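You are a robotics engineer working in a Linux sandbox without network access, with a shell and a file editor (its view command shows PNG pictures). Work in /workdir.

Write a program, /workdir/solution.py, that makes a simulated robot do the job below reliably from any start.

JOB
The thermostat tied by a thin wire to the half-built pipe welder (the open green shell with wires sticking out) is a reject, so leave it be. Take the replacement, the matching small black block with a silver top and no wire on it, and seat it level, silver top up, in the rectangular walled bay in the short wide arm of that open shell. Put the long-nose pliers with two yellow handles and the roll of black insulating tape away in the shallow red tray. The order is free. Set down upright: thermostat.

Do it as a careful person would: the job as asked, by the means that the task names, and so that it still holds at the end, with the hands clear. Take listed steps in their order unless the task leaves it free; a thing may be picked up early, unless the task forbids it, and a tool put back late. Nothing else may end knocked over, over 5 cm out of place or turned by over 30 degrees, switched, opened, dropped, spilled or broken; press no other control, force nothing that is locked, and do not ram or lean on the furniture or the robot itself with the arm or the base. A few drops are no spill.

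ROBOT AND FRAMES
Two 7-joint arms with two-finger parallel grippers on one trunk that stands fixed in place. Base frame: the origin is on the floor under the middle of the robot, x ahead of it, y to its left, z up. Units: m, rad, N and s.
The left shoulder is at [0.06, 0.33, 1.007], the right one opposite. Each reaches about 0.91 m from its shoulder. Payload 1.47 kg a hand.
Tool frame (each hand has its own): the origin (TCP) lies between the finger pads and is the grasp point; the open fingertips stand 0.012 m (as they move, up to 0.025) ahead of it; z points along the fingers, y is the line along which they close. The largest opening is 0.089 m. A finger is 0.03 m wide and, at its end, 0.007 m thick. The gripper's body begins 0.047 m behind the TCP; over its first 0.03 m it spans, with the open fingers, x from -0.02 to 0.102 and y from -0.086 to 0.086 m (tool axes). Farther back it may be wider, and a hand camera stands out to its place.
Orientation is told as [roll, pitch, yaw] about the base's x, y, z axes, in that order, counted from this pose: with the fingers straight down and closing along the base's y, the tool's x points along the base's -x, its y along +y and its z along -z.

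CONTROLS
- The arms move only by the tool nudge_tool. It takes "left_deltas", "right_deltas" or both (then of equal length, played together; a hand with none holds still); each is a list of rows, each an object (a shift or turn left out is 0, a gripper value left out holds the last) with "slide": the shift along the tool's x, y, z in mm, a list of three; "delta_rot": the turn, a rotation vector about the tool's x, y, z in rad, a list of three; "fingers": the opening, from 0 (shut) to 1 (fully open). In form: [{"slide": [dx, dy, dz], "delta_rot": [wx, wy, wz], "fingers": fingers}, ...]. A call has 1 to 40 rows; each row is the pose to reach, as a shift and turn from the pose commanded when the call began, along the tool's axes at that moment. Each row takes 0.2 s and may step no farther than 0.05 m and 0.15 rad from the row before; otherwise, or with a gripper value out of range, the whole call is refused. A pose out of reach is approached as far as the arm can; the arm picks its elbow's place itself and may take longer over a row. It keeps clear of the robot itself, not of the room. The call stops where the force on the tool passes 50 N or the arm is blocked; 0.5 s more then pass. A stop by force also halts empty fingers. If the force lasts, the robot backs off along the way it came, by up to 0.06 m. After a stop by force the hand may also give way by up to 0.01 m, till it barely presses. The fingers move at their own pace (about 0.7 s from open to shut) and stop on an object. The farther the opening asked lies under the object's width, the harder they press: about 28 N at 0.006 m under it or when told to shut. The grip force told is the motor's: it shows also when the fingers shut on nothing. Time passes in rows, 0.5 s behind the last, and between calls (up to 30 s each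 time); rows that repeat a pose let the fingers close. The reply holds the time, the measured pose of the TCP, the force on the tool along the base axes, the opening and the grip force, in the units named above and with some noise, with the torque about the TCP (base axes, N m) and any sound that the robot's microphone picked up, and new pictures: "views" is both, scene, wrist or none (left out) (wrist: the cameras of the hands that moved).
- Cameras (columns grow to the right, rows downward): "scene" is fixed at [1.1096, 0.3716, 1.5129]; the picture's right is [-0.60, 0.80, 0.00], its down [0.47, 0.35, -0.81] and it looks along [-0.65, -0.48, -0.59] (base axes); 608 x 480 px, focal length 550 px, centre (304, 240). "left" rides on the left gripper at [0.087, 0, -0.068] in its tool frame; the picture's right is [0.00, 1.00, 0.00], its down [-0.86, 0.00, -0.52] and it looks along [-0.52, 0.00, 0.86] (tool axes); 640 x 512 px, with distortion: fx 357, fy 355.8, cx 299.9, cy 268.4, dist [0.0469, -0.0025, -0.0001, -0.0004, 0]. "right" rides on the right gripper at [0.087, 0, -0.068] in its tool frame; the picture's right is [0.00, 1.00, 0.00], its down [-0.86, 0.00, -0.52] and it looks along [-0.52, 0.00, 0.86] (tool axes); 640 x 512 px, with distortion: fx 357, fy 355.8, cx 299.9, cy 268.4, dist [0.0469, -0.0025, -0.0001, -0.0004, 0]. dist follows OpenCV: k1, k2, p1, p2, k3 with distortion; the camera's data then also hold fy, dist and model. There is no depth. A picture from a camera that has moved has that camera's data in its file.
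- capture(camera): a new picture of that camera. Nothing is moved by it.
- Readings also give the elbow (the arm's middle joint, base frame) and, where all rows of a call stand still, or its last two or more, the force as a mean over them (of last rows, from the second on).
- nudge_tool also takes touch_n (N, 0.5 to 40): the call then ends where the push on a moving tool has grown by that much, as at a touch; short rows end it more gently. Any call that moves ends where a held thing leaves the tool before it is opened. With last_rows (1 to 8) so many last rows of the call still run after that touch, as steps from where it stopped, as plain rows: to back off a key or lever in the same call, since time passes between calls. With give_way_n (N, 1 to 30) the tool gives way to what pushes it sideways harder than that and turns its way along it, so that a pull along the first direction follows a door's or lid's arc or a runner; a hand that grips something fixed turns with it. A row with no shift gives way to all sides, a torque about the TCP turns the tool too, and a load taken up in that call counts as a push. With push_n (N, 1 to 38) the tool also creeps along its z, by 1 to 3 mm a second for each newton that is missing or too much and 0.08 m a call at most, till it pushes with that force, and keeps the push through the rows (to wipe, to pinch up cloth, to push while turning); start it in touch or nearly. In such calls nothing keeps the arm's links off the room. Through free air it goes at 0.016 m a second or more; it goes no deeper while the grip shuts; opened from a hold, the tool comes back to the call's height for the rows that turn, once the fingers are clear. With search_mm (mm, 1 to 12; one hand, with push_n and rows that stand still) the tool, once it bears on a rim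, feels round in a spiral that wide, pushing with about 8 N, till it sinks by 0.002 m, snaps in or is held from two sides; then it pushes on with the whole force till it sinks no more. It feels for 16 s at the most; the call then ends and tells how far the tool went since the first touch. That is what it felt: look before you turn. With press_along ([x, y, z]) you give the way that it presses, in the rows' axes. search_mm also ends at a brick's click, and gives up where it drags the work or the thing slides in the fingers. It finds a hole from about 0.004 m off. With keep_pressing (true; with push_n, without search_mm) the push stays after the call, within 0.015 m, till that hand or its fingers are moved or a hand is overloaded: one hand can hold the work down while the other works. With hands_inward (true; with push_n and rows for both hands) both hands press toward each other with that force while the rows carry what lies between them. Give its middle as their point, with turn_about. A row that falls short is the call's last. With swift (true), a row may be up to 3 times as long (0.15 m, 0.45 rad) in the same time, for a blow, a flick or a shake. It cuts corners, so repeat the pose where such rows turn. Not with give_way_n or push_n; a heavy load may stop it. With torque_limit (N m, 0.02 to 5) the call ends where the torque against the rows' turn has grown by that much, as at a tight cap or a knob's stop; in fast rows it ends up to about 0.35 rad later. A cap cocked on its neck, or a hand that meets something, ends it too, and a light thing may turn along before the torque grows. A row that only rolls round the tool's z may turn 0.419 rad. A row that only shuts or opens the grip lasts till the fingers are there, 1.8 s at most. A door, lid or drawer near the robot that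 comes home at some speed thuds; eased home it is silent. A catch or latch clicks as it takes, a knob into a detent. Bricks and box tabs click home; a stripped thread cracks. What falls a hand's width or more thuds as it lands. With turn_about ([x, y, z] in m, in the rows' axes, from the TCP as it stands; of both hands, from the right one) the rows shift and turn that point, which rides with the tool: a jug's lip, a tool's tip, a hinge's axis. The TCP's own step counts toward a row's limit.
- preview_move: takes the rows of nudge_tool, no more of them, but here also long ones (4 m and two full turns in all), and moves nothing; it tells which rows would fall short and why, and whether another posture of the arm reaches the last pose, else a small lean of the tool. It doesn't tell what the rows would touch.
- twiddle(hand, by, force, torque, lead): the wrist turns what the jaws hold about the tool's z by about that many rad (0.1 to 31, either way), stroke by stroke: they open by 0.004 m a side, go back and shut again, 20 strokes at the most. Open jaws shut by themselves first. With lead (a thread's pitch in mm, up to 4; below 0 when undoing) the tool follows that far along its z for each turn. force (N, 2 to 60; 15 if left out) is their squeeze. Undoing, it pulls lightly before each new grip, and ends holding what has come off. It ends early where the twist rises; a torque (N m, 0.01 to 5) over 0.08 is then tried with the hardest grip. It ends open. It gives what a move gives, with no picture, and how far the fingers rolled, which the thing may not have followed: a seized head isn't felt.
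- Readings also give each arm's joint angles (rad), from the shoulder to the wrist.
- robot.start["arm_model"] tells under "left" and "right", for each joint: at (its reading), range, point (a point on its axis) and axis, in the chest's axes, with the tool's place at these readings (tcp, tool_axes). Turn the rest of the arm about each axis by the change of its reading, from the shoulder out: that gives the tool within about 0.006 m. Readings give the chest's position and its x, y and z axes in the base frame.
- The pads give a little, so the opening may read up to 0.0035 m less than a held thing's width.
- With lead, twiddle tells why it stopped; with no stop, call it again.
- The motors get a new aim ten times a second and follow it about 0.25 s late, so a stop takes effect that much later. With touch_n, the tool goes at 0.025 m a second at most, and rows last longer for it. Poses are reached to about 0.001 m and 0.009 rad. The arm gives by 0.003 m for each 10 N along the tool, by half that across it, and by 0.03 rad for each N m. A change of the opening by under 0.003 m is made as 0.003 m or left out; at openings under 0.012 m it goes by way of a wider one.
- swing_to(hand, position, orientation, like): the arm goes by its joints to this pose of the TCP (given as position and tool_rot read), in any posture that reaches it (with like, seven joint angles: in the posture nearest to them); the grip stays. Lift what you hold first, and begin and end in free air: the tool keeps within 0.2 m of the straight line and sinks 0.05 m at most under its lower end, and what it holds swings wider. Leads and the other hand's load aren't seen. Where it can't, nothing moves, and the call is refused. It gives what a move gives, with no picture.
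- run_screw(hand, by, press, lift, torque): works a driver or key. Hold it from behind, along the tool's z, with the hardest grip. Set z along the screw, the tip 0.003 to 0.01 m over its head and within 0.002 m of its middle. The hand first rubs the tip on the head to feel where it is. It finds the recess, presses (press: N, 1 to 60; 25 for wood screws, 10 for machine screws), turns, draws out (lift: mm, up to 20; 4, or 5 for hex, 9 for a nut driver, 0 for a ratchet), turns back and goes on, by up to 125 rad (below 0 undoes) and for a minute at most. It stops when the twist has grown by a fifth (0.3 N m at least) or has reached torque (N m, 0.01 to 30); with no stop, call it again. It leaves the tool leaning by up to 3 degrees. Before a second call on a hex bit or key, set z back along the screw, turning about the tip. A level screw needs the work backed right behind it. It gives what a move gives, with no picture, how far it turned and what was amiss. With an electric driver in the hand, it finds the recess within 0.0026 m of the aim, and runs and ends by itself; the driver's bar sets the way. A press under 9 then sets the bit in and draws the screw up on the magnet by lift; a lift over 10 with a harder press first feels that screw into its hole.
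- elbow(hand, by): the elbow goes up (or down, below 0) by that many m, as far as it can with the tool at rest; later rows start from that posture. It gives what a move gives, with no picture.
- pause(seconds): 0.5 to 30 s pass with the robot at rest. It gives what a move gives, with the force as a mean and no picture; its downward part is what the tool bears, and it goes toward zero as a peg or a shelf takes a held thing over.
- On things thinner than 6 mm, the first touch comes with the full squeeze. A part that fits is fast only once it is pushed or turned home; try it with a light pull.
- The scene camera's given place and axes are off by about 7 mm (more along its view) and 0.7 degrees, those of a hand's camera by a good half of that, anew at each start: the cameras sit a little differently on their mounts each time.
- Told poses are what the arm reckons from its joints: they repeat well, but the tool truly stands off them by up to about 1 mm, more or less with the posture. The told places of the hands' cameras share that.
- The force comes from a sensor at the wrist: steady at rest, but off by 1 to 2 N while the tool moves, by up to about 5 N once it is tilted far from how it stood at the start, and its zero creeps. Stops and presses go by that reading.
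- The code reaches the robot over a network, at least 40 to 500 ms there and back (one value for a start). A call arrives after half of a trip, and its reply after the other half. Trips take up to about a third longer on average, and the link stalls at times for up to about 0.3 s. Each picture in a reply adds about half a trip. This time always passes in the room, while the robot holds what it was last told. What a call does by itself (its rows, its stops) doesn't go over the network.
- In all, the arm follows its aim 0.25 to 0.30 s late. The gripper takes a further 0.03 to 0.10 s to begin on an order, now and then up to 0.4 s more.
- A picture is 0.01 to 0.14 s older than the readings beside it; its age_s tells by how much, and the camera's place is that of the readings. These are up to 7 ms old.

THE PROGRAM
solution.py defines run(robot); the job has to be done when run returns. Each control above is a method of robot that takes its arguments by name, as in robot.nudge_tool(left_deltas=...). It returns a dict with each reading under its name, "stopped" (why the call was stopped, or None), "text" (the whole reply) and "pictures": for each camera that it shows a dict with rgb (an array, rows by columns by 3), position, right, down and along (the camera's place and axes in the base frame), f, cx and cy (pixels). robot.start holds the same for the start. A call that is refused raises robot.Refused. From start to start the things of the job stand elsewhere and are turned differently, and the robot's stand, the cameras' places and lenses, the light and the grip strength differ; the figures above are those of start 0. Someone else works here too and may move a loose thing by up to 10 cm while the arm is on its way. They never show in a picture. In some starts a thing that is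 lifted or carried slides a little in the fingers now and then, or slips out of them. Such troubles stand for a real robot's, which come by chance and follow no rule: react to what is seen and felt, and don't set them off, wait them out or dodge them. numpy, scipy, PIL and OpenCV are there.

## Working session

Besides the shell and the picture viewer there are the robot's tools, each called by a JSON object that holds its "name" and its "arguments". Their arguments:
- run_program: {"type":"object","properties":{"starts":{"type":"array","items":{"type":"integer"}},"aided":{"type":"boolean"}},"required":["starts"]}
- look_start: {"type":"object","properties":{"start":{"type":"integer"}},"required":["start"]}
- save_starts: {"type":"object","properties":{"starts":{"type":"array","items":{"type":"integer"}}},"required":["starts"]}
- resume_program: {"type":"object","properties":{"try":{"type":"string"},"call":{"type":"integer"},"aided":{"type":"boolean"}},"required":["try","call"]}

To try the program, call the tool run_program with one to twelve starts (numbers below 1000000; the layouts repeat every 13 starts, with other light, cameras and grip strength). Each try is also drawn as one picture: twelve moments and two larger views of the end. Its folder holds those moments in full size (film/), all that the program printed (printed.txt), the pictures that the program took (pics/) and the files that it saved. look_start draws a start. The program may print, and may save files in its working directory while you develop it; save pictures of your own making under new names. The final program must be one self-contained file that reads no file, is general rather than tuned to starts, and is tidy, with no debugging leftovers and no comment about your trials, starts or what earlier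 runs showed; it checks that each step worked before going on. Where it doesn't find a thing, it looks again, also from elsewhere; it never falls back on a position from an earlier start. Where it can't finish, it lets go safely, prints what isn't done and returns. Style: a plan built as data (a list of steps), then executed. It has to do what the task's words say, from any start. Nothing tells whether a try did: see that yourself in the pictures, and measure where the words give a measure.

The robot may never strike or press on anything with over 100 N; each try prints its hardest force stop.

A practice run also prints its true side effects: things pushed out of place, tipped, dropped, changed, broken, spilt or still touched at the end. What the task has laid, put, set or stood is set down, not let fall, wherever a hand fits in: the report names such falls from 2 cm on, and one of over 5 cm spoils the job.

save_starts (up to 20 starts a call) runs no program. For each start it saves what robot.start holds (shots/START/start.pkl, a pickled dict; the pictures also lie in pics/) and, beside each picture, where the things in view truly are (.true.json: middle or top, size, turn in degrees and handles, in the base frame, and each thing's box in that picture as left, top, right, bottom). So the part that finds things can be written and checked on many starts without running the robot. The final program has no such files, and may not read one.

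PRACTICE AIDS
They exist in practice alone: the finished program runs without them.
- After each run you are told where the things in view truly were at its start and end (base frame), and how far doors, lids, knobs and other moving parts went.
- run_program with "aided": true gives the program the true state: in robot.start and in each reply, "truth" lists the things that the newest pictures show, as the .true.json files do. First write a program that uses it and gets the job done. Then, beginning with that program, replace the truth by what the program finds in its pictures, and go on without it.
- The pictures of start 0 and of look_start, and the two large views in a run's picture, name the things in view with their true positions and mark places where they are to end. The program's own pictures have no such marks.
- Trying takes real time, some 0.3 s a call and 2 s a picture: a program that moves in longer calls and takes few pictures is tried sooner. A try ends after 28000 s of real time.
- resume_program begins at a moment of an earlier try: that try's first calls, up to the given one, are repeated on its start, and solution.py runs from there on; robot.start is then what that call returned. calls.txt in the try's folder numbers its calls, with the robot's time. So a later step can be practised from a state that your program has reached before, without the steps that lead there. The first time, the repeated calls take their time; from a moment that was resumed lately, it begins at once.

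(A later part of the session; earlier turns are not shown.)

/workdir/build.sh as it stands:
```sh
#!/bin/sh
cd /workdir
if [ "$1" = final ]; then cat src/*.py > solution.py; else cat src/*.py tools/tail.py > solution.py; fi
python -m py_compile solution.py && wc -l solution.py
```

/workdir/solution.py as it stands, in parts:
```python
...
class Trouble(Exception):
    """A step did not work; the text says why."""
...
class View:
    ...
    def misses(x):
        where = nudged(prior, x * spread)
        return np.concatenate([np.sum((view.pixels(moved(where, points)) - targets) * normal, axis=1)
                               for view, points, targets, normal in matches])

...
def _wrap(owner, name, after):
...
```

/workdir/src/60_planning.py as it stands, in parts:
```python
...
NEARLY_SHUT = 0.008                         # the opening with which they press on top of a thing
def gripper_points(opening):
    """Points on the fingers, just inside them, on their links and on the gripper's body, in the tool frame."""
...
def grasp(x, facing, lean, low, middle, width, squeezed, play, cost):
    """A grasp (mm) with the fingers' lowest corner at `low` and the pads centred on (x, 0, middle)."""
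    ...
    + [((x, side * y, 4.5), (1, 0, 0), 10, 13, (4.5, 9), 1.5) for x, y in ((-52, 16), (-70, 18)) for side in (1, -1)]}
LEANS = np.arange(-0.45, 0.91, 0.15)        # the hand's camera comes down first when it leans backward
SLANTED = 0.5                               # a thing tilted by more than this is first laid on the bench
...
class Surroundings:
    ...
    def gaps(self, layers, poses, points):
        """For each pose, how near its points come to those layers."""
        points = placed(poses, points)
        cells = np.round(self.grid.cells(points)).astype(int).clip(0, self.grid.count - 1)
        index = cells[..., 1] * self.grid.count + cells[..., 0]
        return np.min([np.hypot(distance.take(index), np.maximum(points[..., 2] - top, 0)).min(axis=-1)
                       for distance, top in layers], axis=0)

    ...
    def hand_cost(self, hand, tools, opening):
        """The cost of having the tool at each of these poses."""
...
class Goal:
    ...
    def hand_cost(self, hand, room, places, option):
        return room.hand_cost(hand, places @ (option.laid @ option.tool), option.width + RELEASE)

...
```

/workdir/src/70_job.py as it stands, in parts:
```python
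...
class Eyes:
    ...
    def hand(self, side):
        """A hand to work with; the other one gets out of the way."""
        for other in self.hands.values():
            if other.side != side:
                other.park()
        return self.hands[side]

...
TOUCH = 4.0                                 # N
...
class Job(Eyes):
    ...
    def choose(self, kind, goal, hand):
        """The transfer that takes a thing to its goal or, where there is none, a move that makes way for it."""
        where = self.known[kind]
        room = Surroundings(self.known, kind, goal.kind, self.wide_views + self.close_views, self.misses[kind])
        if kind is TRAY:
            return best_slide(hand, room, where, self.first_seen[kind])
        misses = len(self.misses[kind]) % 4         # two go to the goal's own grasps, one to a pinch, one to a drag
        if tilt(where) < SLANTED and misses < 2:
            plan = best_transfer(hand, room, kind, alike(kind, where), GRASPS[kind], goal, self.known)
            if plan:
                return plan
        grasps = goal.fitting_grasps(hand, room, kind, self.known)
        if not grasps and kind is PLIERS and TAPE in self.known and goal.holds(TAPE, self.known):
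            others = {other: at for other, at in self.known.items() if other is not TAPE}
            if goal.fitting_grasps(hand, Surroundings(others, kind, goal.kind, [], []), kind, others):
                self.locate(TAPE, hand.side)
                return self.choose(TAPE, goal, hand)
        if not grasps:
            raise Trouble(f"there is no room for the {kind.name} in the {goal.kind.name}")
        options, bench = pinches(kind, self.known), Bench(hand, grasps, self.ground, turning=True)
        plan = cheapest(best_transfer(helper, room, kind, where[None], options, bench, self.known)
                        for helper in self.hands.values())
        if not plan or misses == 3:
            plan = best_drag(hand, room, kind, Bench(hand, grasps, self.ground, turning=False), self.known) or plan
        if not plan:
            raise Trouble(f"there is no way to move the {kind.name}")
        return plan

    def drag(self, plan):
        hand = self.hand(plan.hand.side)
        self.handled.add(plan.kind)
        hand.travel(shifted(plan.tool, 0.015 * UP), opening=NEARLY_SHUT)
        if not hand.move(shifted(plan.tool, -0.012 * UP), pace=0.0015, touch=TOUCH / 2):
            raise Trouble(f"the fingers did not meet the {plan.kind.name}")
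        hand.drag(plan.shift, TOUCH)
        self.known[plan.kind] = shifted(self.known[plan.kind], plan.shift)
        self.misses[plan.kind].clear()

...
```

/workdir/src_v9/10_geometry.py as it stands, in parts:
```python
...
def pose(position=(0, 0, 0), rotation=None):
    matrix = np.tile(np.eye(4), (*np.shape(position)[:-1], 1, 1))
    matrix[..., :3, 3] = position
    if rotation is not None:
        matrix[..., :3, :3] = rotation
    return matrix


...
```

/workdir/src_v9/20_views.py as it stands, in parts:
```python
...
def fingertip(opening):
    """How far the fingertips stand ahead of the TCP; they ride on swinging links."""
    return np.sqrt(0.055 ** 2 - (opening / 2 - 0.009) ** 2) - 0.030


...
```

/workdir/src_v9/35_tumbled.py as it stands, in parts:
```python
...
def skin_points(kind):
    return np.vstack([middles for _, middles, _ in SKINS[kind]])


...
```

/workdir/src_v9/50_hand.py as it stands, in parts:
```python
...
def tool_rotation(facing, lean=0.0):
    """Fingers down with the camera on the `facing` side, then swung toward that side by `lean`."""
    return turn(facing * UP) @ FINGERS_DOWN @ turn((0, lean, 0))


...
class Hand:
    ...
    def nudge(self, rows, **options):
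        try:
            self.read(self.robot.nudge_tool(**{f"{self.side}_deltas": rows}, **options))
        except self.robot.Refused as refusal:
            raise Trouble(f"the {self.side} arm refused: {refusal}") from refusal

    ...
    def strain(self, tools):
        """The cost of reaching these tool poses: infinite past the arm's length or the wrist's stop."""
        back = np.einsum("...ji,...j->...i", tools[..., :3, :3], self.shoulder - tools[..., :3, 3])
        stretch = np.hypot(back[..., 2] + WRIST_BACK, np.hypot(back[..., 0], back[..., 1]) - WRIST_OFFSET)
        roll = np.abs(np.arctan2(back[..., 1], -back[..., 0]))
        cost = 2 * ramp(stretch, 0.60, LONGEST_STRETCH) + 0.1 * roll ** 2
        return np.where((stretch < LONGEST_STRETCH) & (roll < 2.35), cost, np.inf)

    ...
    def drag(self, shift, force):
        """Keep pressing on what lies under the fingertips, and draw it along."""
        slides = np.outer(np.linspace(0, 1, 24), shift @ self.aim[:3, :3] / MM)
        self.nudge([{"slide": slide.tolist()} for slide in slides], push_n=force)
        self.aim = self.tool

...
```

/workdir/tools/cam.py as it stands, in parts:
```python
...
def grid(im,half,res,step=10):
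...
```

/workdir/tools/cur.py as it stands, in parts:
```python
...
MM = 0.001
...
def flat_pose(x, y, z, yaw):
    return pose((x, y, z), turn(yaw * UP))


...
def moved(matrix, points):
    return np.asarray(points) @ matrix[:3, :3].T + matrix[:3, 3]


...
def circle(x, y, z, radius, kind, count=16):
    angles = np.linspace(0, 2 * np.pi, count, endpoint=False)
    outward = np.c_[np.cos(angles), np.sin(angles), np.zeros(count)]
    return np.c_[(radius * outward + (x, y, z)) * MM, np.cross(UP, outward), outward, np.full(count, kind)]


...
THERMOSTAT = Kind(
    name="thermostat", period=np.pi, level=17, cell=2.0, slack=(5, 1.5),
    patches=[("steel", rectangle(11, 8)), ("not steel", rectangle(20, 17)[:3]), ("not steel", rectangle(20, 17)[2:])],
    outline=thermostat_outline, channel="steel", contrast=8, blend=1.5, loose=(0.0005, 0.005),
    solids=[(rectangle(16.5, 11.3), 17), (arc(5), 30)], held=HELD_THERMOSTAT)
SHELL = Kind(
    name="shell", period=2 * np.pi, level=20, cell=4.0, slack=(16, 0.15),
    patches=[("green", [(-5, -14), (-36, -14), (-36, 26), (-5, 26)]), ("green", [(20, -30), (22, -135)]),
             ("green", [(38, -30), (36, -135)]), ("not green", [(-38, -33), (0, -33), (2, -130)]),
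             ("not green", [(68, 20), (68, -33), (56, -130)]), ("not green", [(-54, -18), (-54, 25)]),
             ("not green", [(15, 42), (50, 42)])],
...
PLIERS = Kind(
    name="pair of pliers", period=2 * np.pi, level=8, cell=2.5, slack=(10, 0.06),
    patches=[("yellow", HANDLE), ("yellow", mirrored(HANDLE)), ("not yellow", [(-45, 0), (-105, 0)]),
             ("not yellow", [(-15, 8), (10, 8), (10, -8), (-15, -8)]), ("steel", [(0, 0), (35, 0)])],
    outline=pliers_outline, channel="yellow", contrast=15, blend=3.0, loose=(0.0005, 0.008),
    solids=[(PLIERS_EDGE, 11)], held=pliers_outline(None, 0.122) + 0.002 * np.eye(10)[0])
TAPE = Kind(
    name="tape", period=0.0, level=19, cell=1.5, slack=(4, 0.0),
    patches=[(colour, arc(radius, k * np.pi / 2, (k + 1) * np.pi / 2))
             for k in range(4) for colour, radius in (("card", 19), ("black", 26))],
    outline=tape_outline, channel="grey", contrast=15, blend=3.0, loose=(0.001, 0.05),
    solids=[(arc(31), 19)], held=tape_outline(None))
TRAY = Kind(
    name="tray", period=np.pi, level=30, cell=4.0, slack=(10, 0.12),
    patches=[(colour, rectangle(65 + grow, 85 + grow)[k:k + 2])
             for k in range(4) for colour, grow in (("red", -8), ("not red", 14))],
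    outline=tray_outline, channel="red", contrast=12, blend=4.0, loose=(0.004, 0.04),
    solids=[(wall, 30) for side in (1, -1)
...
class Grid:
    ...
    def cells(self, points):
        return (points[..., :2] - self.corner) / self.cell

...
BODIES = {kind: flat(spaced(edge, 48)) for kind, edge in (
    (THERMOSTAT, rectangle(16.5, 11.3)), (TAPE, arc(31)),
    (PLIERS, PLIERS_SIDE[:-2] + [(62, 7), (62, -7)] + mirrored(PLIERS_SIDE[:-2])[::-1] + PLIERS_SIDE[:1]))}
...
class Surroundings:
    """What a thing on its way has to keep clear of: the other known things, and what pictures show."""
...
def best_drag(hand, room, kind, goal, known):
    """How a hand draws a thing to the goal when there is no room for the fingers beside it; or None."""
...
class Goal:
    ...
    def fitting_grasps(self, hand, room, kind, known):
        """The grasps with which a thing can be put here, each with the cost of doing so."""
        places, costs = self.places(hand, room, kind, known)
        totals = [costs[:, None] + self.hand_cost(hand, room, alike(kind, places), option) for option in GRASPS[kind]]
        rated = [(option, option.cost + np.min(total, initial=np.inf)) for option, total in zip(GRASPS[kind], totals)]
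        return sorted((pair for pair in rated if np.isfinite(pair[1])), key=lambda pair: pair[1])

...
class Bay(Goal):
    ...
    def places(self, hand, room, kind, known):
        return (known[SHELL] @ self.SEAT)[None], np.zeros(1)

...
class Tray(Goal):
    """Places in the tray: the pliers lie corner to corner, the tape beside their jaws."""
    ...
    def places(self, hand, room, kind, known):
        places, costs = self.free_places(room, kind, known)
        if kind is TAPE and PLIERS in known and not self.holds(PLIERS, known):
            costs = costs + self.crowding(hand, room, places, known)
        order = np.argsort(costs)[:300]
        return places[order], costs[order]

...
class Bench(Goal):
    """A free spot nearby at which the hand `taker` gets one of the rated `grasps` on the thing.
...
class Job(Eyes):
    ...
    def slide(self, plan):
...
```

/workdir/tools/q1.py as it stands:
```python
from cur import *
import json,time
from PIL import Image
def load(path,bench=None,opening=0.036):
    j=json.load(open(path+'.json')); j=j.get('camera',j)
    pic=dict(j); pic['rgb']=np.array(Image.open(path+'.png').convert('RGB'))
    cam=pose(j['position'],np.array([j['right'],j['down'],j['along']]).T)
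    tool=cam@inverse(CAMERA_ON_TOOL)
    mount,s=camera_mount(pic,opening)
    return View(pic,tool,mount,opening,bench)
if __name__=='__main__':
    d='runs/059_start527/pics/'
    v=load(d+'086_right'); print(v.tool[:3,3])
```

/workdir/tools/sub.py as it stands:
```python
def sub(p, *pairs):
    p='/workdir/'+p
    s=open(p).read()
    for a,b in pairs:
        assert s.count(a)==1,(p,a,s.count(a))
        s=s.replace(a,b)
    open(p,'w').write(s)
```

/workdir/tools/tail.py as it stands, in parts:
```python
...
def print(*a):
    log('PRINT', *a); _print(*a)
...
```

```bash
cd /workdir && cat src/*.py > tools/cur.py && cat > tools/q2.py <<'E'
from q1 import *
class R: start={**{f'{s}_{k}':v for s in('left','right') for k,v in (('tool_rot',[0,0,0]),('position',[.4,-.3,1.1]),('gripper_width',.08),('gripper_force',0),('joint angles',[0]*7))}}
def setup(full=True):
    d='runs/059_start527/pics/'
    job=Job(R)
    w=load(d+'086_right'); job.wide_views=[w,load(d+'089_left')]
    job.close_views=[load(d+n+'_right',w.bench_rgb) for n in ('096','097','099')]
    f=lambda x,y,z,a: flat_pose(x/1e3,y/1e3,z/1e3,np.radians(a))
    job.known={SHELL:f(582.3,178,800.5,16.8),TRAY:f(768,-225.7,799.5,88.7),PLIERS:f(702.6,-142.2,800,-170.9),TAPE:f(729.8,-242.4,801.6,0),THERMOSTAT:f(580.9,178,803.3,102.5)}
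    job.ground=[k[:3,3] for k in job.known.values()]+([np.array([.633,-.05,.8]),np.array([.602,-.255,.8])] if full else [])
    return job
if __name__=='__main__':
  for full in (True,False):
    job=setup(full); hand=job.hands['right']; kind=PLIERS; goal=Tray()
    room=Surroundings(job.known,kind,TRAY,job.wide_views+job.close_views,[])
    grasps=goal.fitting_grasps(hand,room,kind,job.known)
    b=Bench(hand,grasps,job.ground,False)
    pl,c=b.places(hand,room,kind,job.known); print(len(pl),np.isfinite(c).sum())
    for i in np.argsort(c)[:4]: print(pl[i][:3,3],c[i])
    p=best_drag(hand,room,kind,b,job.known); print(p and (p.shift,p.cost,p.tool[:3,3]))
  im=np.dstack([np.minimum(room.clutter[0][0]*1e3*60,255),np.minimum(room.not_bare[0][0]*1e3*60,255),np.min([np.minimum(l[0]*1e3*60,255) for l in room.solids],axis=0)]).astype(np.uint8)
  for q in room.grid.cells(moved(job.known[PLIERS],BODIES[PLIERS])): cv2.circle(im,tuple(int(x) for x in q),1,(255,0,0),-1)
  Image.fromarray(im[200:650,150:600]).resize((900,900)).save('view/a.png')
E
python tools/q2.py
```

```text
137 4
[ 0.62011883 -0.08249359  0.8       ] 13.82973594259202
[ 0.6112321  -0.08391701  0.8       ] 14.627660566515155
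[ 0.63219858 -0.04409984  0.8       ] 15.44709748744069
[ 0.64500939 -0.12408036  0.8       ] 16.9270903266424
None
48 0
[ 0.7026 -0.1422  0.8   ] inf
[ 0.69228985 -0.1347367   0.8       ] inf
[ 0.71148672 -0.14077658  0.8       ] inf
[ 0.69371328 -0.14362342  0.8       ] inf
None
```

View /workdir/view/a.png

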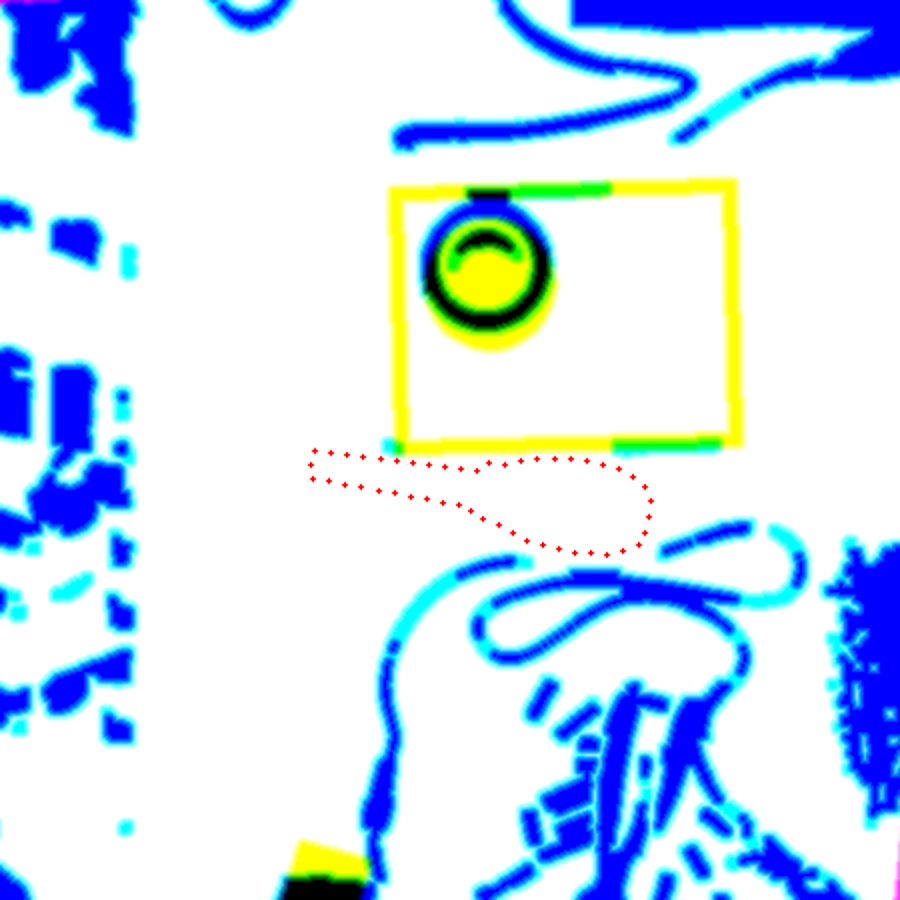

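```bash
cd /workdir && cat > tools/q3.py <<'E'
from q2 import *
job=setup(True); hand=job.hands['right']; kind=PLIERS; goal=Tray(); known=job.known
room=Surroundings(job.known,kind,TRAY,job.wide_views+job.close_views,[])
where, points = known[kind], skin_points(kind)
print(points.mean(axis=0))
middle, top = moved(where, points).mean(axis=0), moved(where, points)[:, 2].max()
tools = np.array([pose((*middle[:2], top + fingertip(NEARLY_SHUT)), tool_rotation(f)) for f in np.arange(0, 2 * np.pi, np.pi / 8)])
print(room.hand_cost(hand, tools, NEARLY_SHUT).round(1)); print(hand.strain(tools).round(1)); print((1e3*room.gaps(room.solids,tools,gripper_points(NEARLY_SHUT))).round(1))
E
python tools/q3.py
```

```text
[-4.15834989e-02 -8.32574503e-19  4.50000000e-03]
[inf inf inf inf inf inf inf inf inf inf inf inf inf inf inf inf]
[inf inf inf inf inf inf inf inf inf inf inf inf inf inf inf inf]
[6. 4. 5. 5. 8. 5. 5. 4. 6. 4. 5. 5. 8. 5. 5. 4.]
```

```bash
cd /workdir && python - <<'E'
import sys; sys.path.insert(0,'tools')
from sub import sub
sub('src/60_planning.py',
 ('''    middle, top = moved(where, points).mean(axis=0), moved(where, points)[:, 2].max()
    tools = np.array([pose((*middle[:2], top + fingertip(NEARLY_SHUT)), tool_rotation(facing))
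                      for facing in np.arange(0, 2 * np.pi, np.pi / 8)])
    tool_costs, plans = room.hand_cost(hand, tools, NEARLY_SHUT), []
''','''    middle, top = moved(where, points).mean(axis=0), moved(where, points)[:, 2].max()
    tools = pose((*middle[:2], top)) @ np.array([option.tool for option in PRESSES])
    tool_costs, plans = room.hand_cost(hand, tools, NEARLY_SHUT) + [option.cost for option in PRESSES], []
'''),
 ('''LEANS = np.arange(''','''PRESSES = [grasp(0, facing, lean, 0, 0.5, NEARLY_SHUT / MM, NEARLY_SHUT / MM, 4, 0)      # fingertips on a thing's top
           for facing in np.arange(0, 2 * np.pi, np.pi / 8) for lean in np.arange(0, 0.7, 0.15)]
LEANS = np.arange('''))
sub('src/50_hand.py',
 ('''        self.nudge([{"slide": slide.tolist()} for slide in slides], push_n=force)
''','''        self.nudge([{"slide": slide.tolist()} for slide in slides], push_n=force,
                   press_along=(-self.aim[2, :3]).tolist())
'''))
E
cat src/*.py > tools/cur.py; python tools/q2.py
```

```text
137 4
[ 0.62011883 -0.08249359  0.8       ] 13.82973594259202
[ 0.6112321  -0.08391701  0.8       ] 14.627660566515155
[ 0.63219858 -0.04409984  0.8       ] 15.44709748744069
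[ 0.64500939 -0.12408036  0.8       ] 16.9270903266424
(array([-0.05759061,  0.01811964,  0.        ]), np.float64(21.446171501756634), array([ 0.75034331, -0.13285497,  0.83747416]))
48 0
[ 0.7026 -0.1422  0.8   ] inf
[ 0.69228985 -0.1347367   0.8       ] inf
[ 0.71148672 -0.14077658  0.8       ] inf
[ 0.69371328 -0.14362342  0.8       ] inf
None
```

```bash
cd /workdir && ./build.sh && cat >> solution.py <<'E'
_wrap(Eyes, 'survey', lambda r, dt, s: s.ground.extend([np.array([.633,-.05,.8]),np.array([.602,-.255,.8])]))
E
```

```text
1838 solution.py
```

{"name": "resume_program", "arguments": {"try": "runs/057_start527", "call": 61, "aided": true}}

```text
start 527: the program ran to its end; ended at 448 s after 82 calls; force stops 0; side effects: none; picture: runs/060_start527/film.png
truly, at the start (base frame, m): spare thermostat middle [0.633, -0.05, 0.815], turned 75.0 degrees; thermostat bay of the half-built welder top [0.582, 0.179, 0.802], turned -73.0 degrees; long-nose pliers middle [0.731, -0.138, 0.805], turned -4.0 degrees; thermostat tray middle [0.768, -0.224, 0.817], turned -92.0 degrees; insulating tape middle [0.602, -0.255, 0.809], turned -144.0 degrees; cord brown core middle [0.611, 0.157, 0.822]; short red lamp lead middle [0.614, 0.197, 0.826]; half-built pipe welder middle [0.589, 0.172, 0.82], turned -73.0 degrees; finished welder flex middle [0.705, -0.397, 0.805]; rubber band middle [0.591, 0.245, 0.822]; short lead sleeve middle [0.619, 0.205, 0.829], turned -23.0 degrees; bubble wrap middle [0.588, 0.272, 0.82], its own corners [[0.592, 0.319, 0.817], [0.612, 0.245, 0.827], [0.63, 0.233, 0.826], [0.6, 0.315, 0.809]], 44% lying open; long red lamp lead middle [0.652, 0.166, 0.825]; cord blue core middle [0.659, 0.147, 0.823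]; splice sleeve middle [0.668, 0.163, 0.827], turned -23.0 degrees; thermostat capillary middle [0.653, 0.213, 0.823]
truly, at the end (base frame, m): spare thermostat middle [0.581, 0.18, 0.817], turned 103.0 degrees; thermostat bay of the half-built welder top [0.582, 0.179, 0.802], turned -73.0 degrees; long-nose pliers middle [0.763, -0.221, 0.809], turned -30.0 degrees; thermostat tray middle [0.767, -0.226, 0.815], turned -91.0 degrees; insulating tape middle [0.729, -0.242, 0.813], turned 153.0 degrees; bubble wrap middle [0.594, 0.446, 0.813], its own corners [[0.598, 0.401, 0.819], [0.562, 0.469, 0.822], [0.555, 0.464, 0.808], [0.592, 0.401, 0.808]], 39% lying open; wrapped heating plate middle [0.595, 0.454, 0.811], turned 118.0 degrees; taped sheet of dot stickers middle [0.537, 0.36, 0.768], its own corners [[0.527, 0.38, 0.748], [0.527, 0.34, 0.748], [0.548, 0.34, 0.788], [0.548, 0.38, 0.788]], 53% lying open; steel stand foot middle [0.622, 0.373, 0.809], turned -63.0 degrees; bubble wrap middle [0.588, 0.272, 0.82], its own corners [[0.592, 0.319, 0.817], [0.612, 0.245, 0.827], [0.63, 0.233, 0.826], [0.6, 0.315, 0.809]], 44% lying open; rubber band middle [0.591, 0.245, 0.822]; wide sleeve middle [0.643, 0.344, 0.801], turned -33.0 degrees; smoothing paddle middle [0.666, 0.424, 0.82], turned 44.0 degrees; solder wire middle [0.694, 0.375, 0.82]; taped sheet of dot stickers middle [0.532, 0.255, 0.754], its own corners [[0.518, 0.29, 0.72], [0.518, 0.22, 0.72], [0.548, 0.22, 0.788], [0.548, 0.29, 0.788]], 46% lying open; half-built pipe welder middle [0.589, 0.172, 0.82], turned -73.0 degrees
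truly, parts that move: long-nose pliers moving arm turns from 0 (shut) to -14 (open) degrees: 0 at the start, -14 to 0 on the way, 0 at the end
put the long-nose pliers in the red tray: the fingers met something beside the pair of pliers; looking again
put the long-nose pliers in the red tray: the fingers met something beside the pair of pliers; looking again
put the long-nose pliers in the red tray: the fingers met something beside the pair of pliers; looking again
done: seat the spare thermostat in the shell's bay
done: put the insulating tape in the red tray
done: put the long-nose pliers in the red tray
done: leave the red tray where it stood
```

```bash
cd /workdir && grep -A12 'PLAN DRAG' runs/060_start527/log.txt | cut -c1-200; grep -E '^PLAN|LOCATED pair' runs/060_start527/log.txt | cut -c1-200 | tail -8
```

```text
PLAN DRAG pair of pliers [ 750.2 -133.2  837.4  162.8   22.5] [-85.7  22.7   0. ]
  #32 305.7 nudge r n=5 [0.7501, -0.1331, 0.8518] w 0.008 0.1 F [-0.4, -0.4, -0.2] q [0.5, 0.8, -0.3, 1.4, 0.3, 0.7, -0.3] el 1.1781   
  #33 309.4 nudge r n=18 [0.7507, -0.133, 0.8355] w 0.0075 0.0 F [0.0, -0.8, 0.5] q [0.5, 0.8, -0.3, 1.4, 0.3, 0.7, -0.3] el 1.1718 touch  stopped in row 14 (right hand): the force on the tool changed
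  #34 315.0 nudge r n=24 [0.6661, -0.111, 0.8285] w 0.008 0.1 F [1.7, -0.9, 3.3] q [0.6, 0.6, -0.3, 1.8, 0.3, 0.5, -0.3] el 1.2241   
  #35 316.6 nudge r n=4 [0.6645, -0.1101, 0.8826] w 0.008 0.0 F [-0.1, -0.2, -0.5] q [0.6, 0.5, -0.3, 1.8, 0.3, 0.6, -0.2] el 1.242   
  #36 318.6 nudge r n=6 [0.7095, -0.2355, 0.9938] w 0.036 0.1 F [-0.3, -0.3, 0.0] q [0.5, 0.4, -0.4, 1.5, 0.2, 1.0, -0.1] el 1.251  PIC 
    spot tray r=0.03 0.3s 0.96*0.99 [ 768.1 -225.4  800.     0.2   88.7]
    spot tape r=0.025 0.1s 0.99*1.00 [ 729.6 -241.5  802.3    0.2    0. ]
LOCATED tray [ 768.1 -225.4  800.     0.2   88.7] TRUE [0.767, -0.226, 0.815] yaw -91.0 tilt 0 [0.8, 0.83]
  #37 320.9 nudge r n=5 [0.5992, -0.1334, 0.964] w 0.036 0.0 F [-0.4, -0.1, -0.3] q [0.7, 0.2, -0.3, 1.9, 0.1, 0.8, -0.1] el 1.287  PIC 
    spot pair of pliers r=0.03 0.2s 0.98*0.91 [ 622.8 -110.3  799.9    0.1  173.1]
  #38 322.6 nudge r n=3 [0.592, -0.1938, 0.9644] w 0.036 0.1 F [-0.4, -0.3, -0.3] q [0.6, 0.1, -0.4, 2.0, 0.1, 0.7, -0.2] el 1.2952  PIC 
    aslant pair of pliers support 0.90 at [ 622.8 -110.8  802.2    2.5  173.3] 3.2s TRUE [0.647, -0.122, 0.805] yaw -7.0 tilt 0 [0.622, -0.111, 0.8]
LOCATED pair of pliers [ 702.4 -142.6  800.     0.  -170.9] TRUE [0.729, -0.147, 0.805] yaw 9.0 tilt 0 [0.702, -0.143, 0.8]
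PLAN DRAG pair of pliers [ 750.2 -133.2  837.4  162.8   22.5] [-85.7  22.7   0. ]
LOCATED pair of pliers [ 622.8 -110.3  799.9    0.1  173.1] TRUE [0.647, -0.122, 0.805] yaw -7.0 tilt 0 [0.622, -0.111, 0.8]
PLAN pair of pliers right Bench cost 9.3 pads [0.  0.  4.4] open 31 lean -0>0 tilt 0>0 start [ 622.8 -110.3  799.9    0.1  173.1] place [ 613.9 -109.2  800.1    0.   -96.9] gaps pick 45.4 place 49.8 b
LOCATED pair of pliers [ 615.  -107.6  800.     0.   -93.3] TRUE [0.624, -0.083, 0.805] yaw 87.0 tilt 0 [0.614, -0.108, 0.8]
PLAN pair of pliers right Tray cost 6.0 pads [-62.    0.    4.5] open 61 lean 21>21 tilt 0>0 start [ 615.  -107.6  800.     0.   -93.3] place [ 747.3 -201.3  802.     0.2  149.6] gaps pick 63.0 place 
LOCATED pair of pliers [ 745.6 -200.5  802.2    0.1  150.2] TRUE [0.763, -0.221, 0.809] yaw -30.0 tilt 0 [0.744, -0.201, 0.804]
LOCATED pair of pliers [ 745.3 -200.5  802.5    0.1  150.4] TRUE [0.763, -0.221, 0.809] yaw -30.0 tilt 0 [0.744, -0.201, 0.804]
```

```bash
cd /workdir && python - <<'E'
import sys; sys.path.insert(0,'tools')
from sub import sub
sub('src/70_job.py',
 ('''touch=TOUCH / 2):
            raise Trouble(f"the fingers did not meet''','''touch=TOUCH / 2):
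            self.misses[plan.kind].append(plan.tool)
            raise Trouble(f"the fingers did not meet'''),
 ('''        misses = len(self.misses[kind]) % 4         # two go to the goal's own grasps, one to a pinch, one to a drag
''','''        misses = len(self.misses[kind]) % 4         # after two misses a pinch is tried, after three a drag
'''))
E
./build.sh final && awk 'length>120' solution.py && python -m pyflakes solution.py; diff tools/final_v9.py solution.py; cp solution.py tools/final_v10.py; rm -rf src_v10; cp -r src src_v10
```

```text
1769 solution.py
856c856,857
<         self.nudge([{"slide": slide.tolist()} for slide in slides], push_n=force)
---
>         self.nudge([{"slide": slide.tolist()} for slide in slides], push_n=force,
>                    press_along=(-self.aim[2, :3]).tolist())
934a936,939
> def cheapest(plans):
>     return min(filter(None, plans), key=lambda plan: plan.cost, default=None)
> 
> 
953c958,962
<     slack: float = 0.004    # how far the opening may differ from `squeezed`
---
>     spread: float = 0.0     # how much wider or narrower the thing may be, depending on where the pads meet it
> 
>     def fits(self, opening):
>         """Whether the fingers have shut on the thing, and on no cord beside it."""
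>         return -0.004 - self.spread < opening - self.squeezed < 0.0018 + self.spread
996a1006,1007
> PRESSES = [grasp(0, facing, lean, 0, 0.5, NEARLY_SHUT / MM, NEARLY_SHUT / MM, 4, 0)      # fingertips on a thing's top
>            for facing in np.arange(0, 2 * np.pi, np.pi / 8) for lean in np.arange(0, 0.7, 0.15)]
1051c1062
<             option.slack += (width - least) / 2 * MM
---
>             option.spread = (width - least) / 2 * MM
1173a1185
>     cost: float
1180,1183c1192,1195
<     tools = np.array([pose((*middle[:2], top + fingertip(NEARLY_SHUT)), tool_rotation(facing))
<                       for facing in np.arange(0, 2 * np.pi, np.pi / 8)])
<     places, costs = goal.places(hand, room, kind, known)
<     for shift in (places[:, :3, 3] - on_bench(where)[:3, 3])[np.argsort(costs)[:np.isfinite(costs).sum()]]:
---
>     tools = pose((*middle[:2], top)) @ np.array([option.tool for option in PRESSES])
>     tool_costs, plans = room.hand_cost(hand, tools, NEARLY_SHUT) + [option.cost for option in PRESSES], []
>     for place, cost in zip(*goal.places(hand, room, kind, known)):
>         shift = place[:3, 3] - on_bench(where)[:3, 3]
1185,1188c1197,1201
<         strains = room.hand_cost(hand, tools, NEARLY_SHUT) + hand.strain(way[-1] @ tools)
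<         if room.gaps(room.solids, way @ where, points).min() > 0 and np.isfinite(strains.min()):
<             return Drag(kind, hand, tools[strains.argmin()], shift)
<     return None
---
>         crossing = np.mean(room.gaps(room.clutter, way @ on_bench(where), BODIES[kind][:, None, None]) == 0)
>         costs = cost + 100 * crossing + tool_costs + hand.strain(way[-1] @ tools)
>         if room.gaps(room.solids, way @ where, points).min() > 0 and np.isfinite(costs.min()):
>             plans.append(Drag(kind, hand, tools[costs.argmin()], shift, costs.min()))
>     return cheapest(plans)
1211c1224
<     return min(plans, key=lambda plan: plan.cost)
---
>     return cheapest(plans)
1325a1339
>     `turning` says whether the thing can be turned on its way.
1328,1329c1342,1344
<     def __init__(self, taker, grasps, ground):
<         self.taker, self.grasps, self.ground = taker, grasps[:12], cv2.convexHull(np.float32(ground)[:, :2] / MM)
---
>     def __init__(self, taker, grasps, ground, turning):
>         self.taker, self.grasps, self.turning = taker, grasps[:12], turning
>         self.ground = cv2.convexHull(np.float32(ground)[:, :2] / MM)
1332c1347
<         here, yaws = on_bench(known[kind]), np.arange(-4, 4) * kind.period / 8 if kind.period else np.zeros(1)
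---
>         here, yaws = on_bench(known[kind]), np.unique(np.arange(-4, 4) * kind.period / 8 * self.turning)
1506c1521,1522
<         if tilt(where) < SLANTED and len(self.misses[kind]) % 3 < 2:
---
>         misses = len(self.misses[kind]) % 4         # after two misses a pinch is tried, after three a drag
>         if tilt(where) < SLANTED and misses < 2:
1518,1522c1534,1538
<         options, bench = pinches(kind, self.known), Bench(hand, grasps, self.ground)
<         plans = [best_transfer(helper, room, kind, where[None], options, bench, self.known)
<                  for helper in self.hands.values()]
<         plan = (min(filter(None, plans), key=lambda plan: plan.cost, default=None)
<                 or best_drag(hand, room, kind, bench, self.known))
---
>         options, bench = pinches(kind, self.known), Bench(hand, grasps, self.ground, turning=True)
>         plan = cheapest(best_transfer(helper, room, kind, where[None], options, bench, self.known)
>                         for helper in self.hands.values())
>         if not plan or misses == 3:
>             plan = best_drag(hand, room, kind, Bench(hand, grasps, self.ground, turning=False), self.known) or plan
1531a1548
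>             self.misses[plan.kind].append(plan.tool)
1534a1552
>         self.misses[plan.kind].clear()
1573c1591
<         if abs(hand.opening - option.squeezed) > option.slack:
---
>         if not option.fits(hand.opening):
python3.13: No module named pyflakes
```

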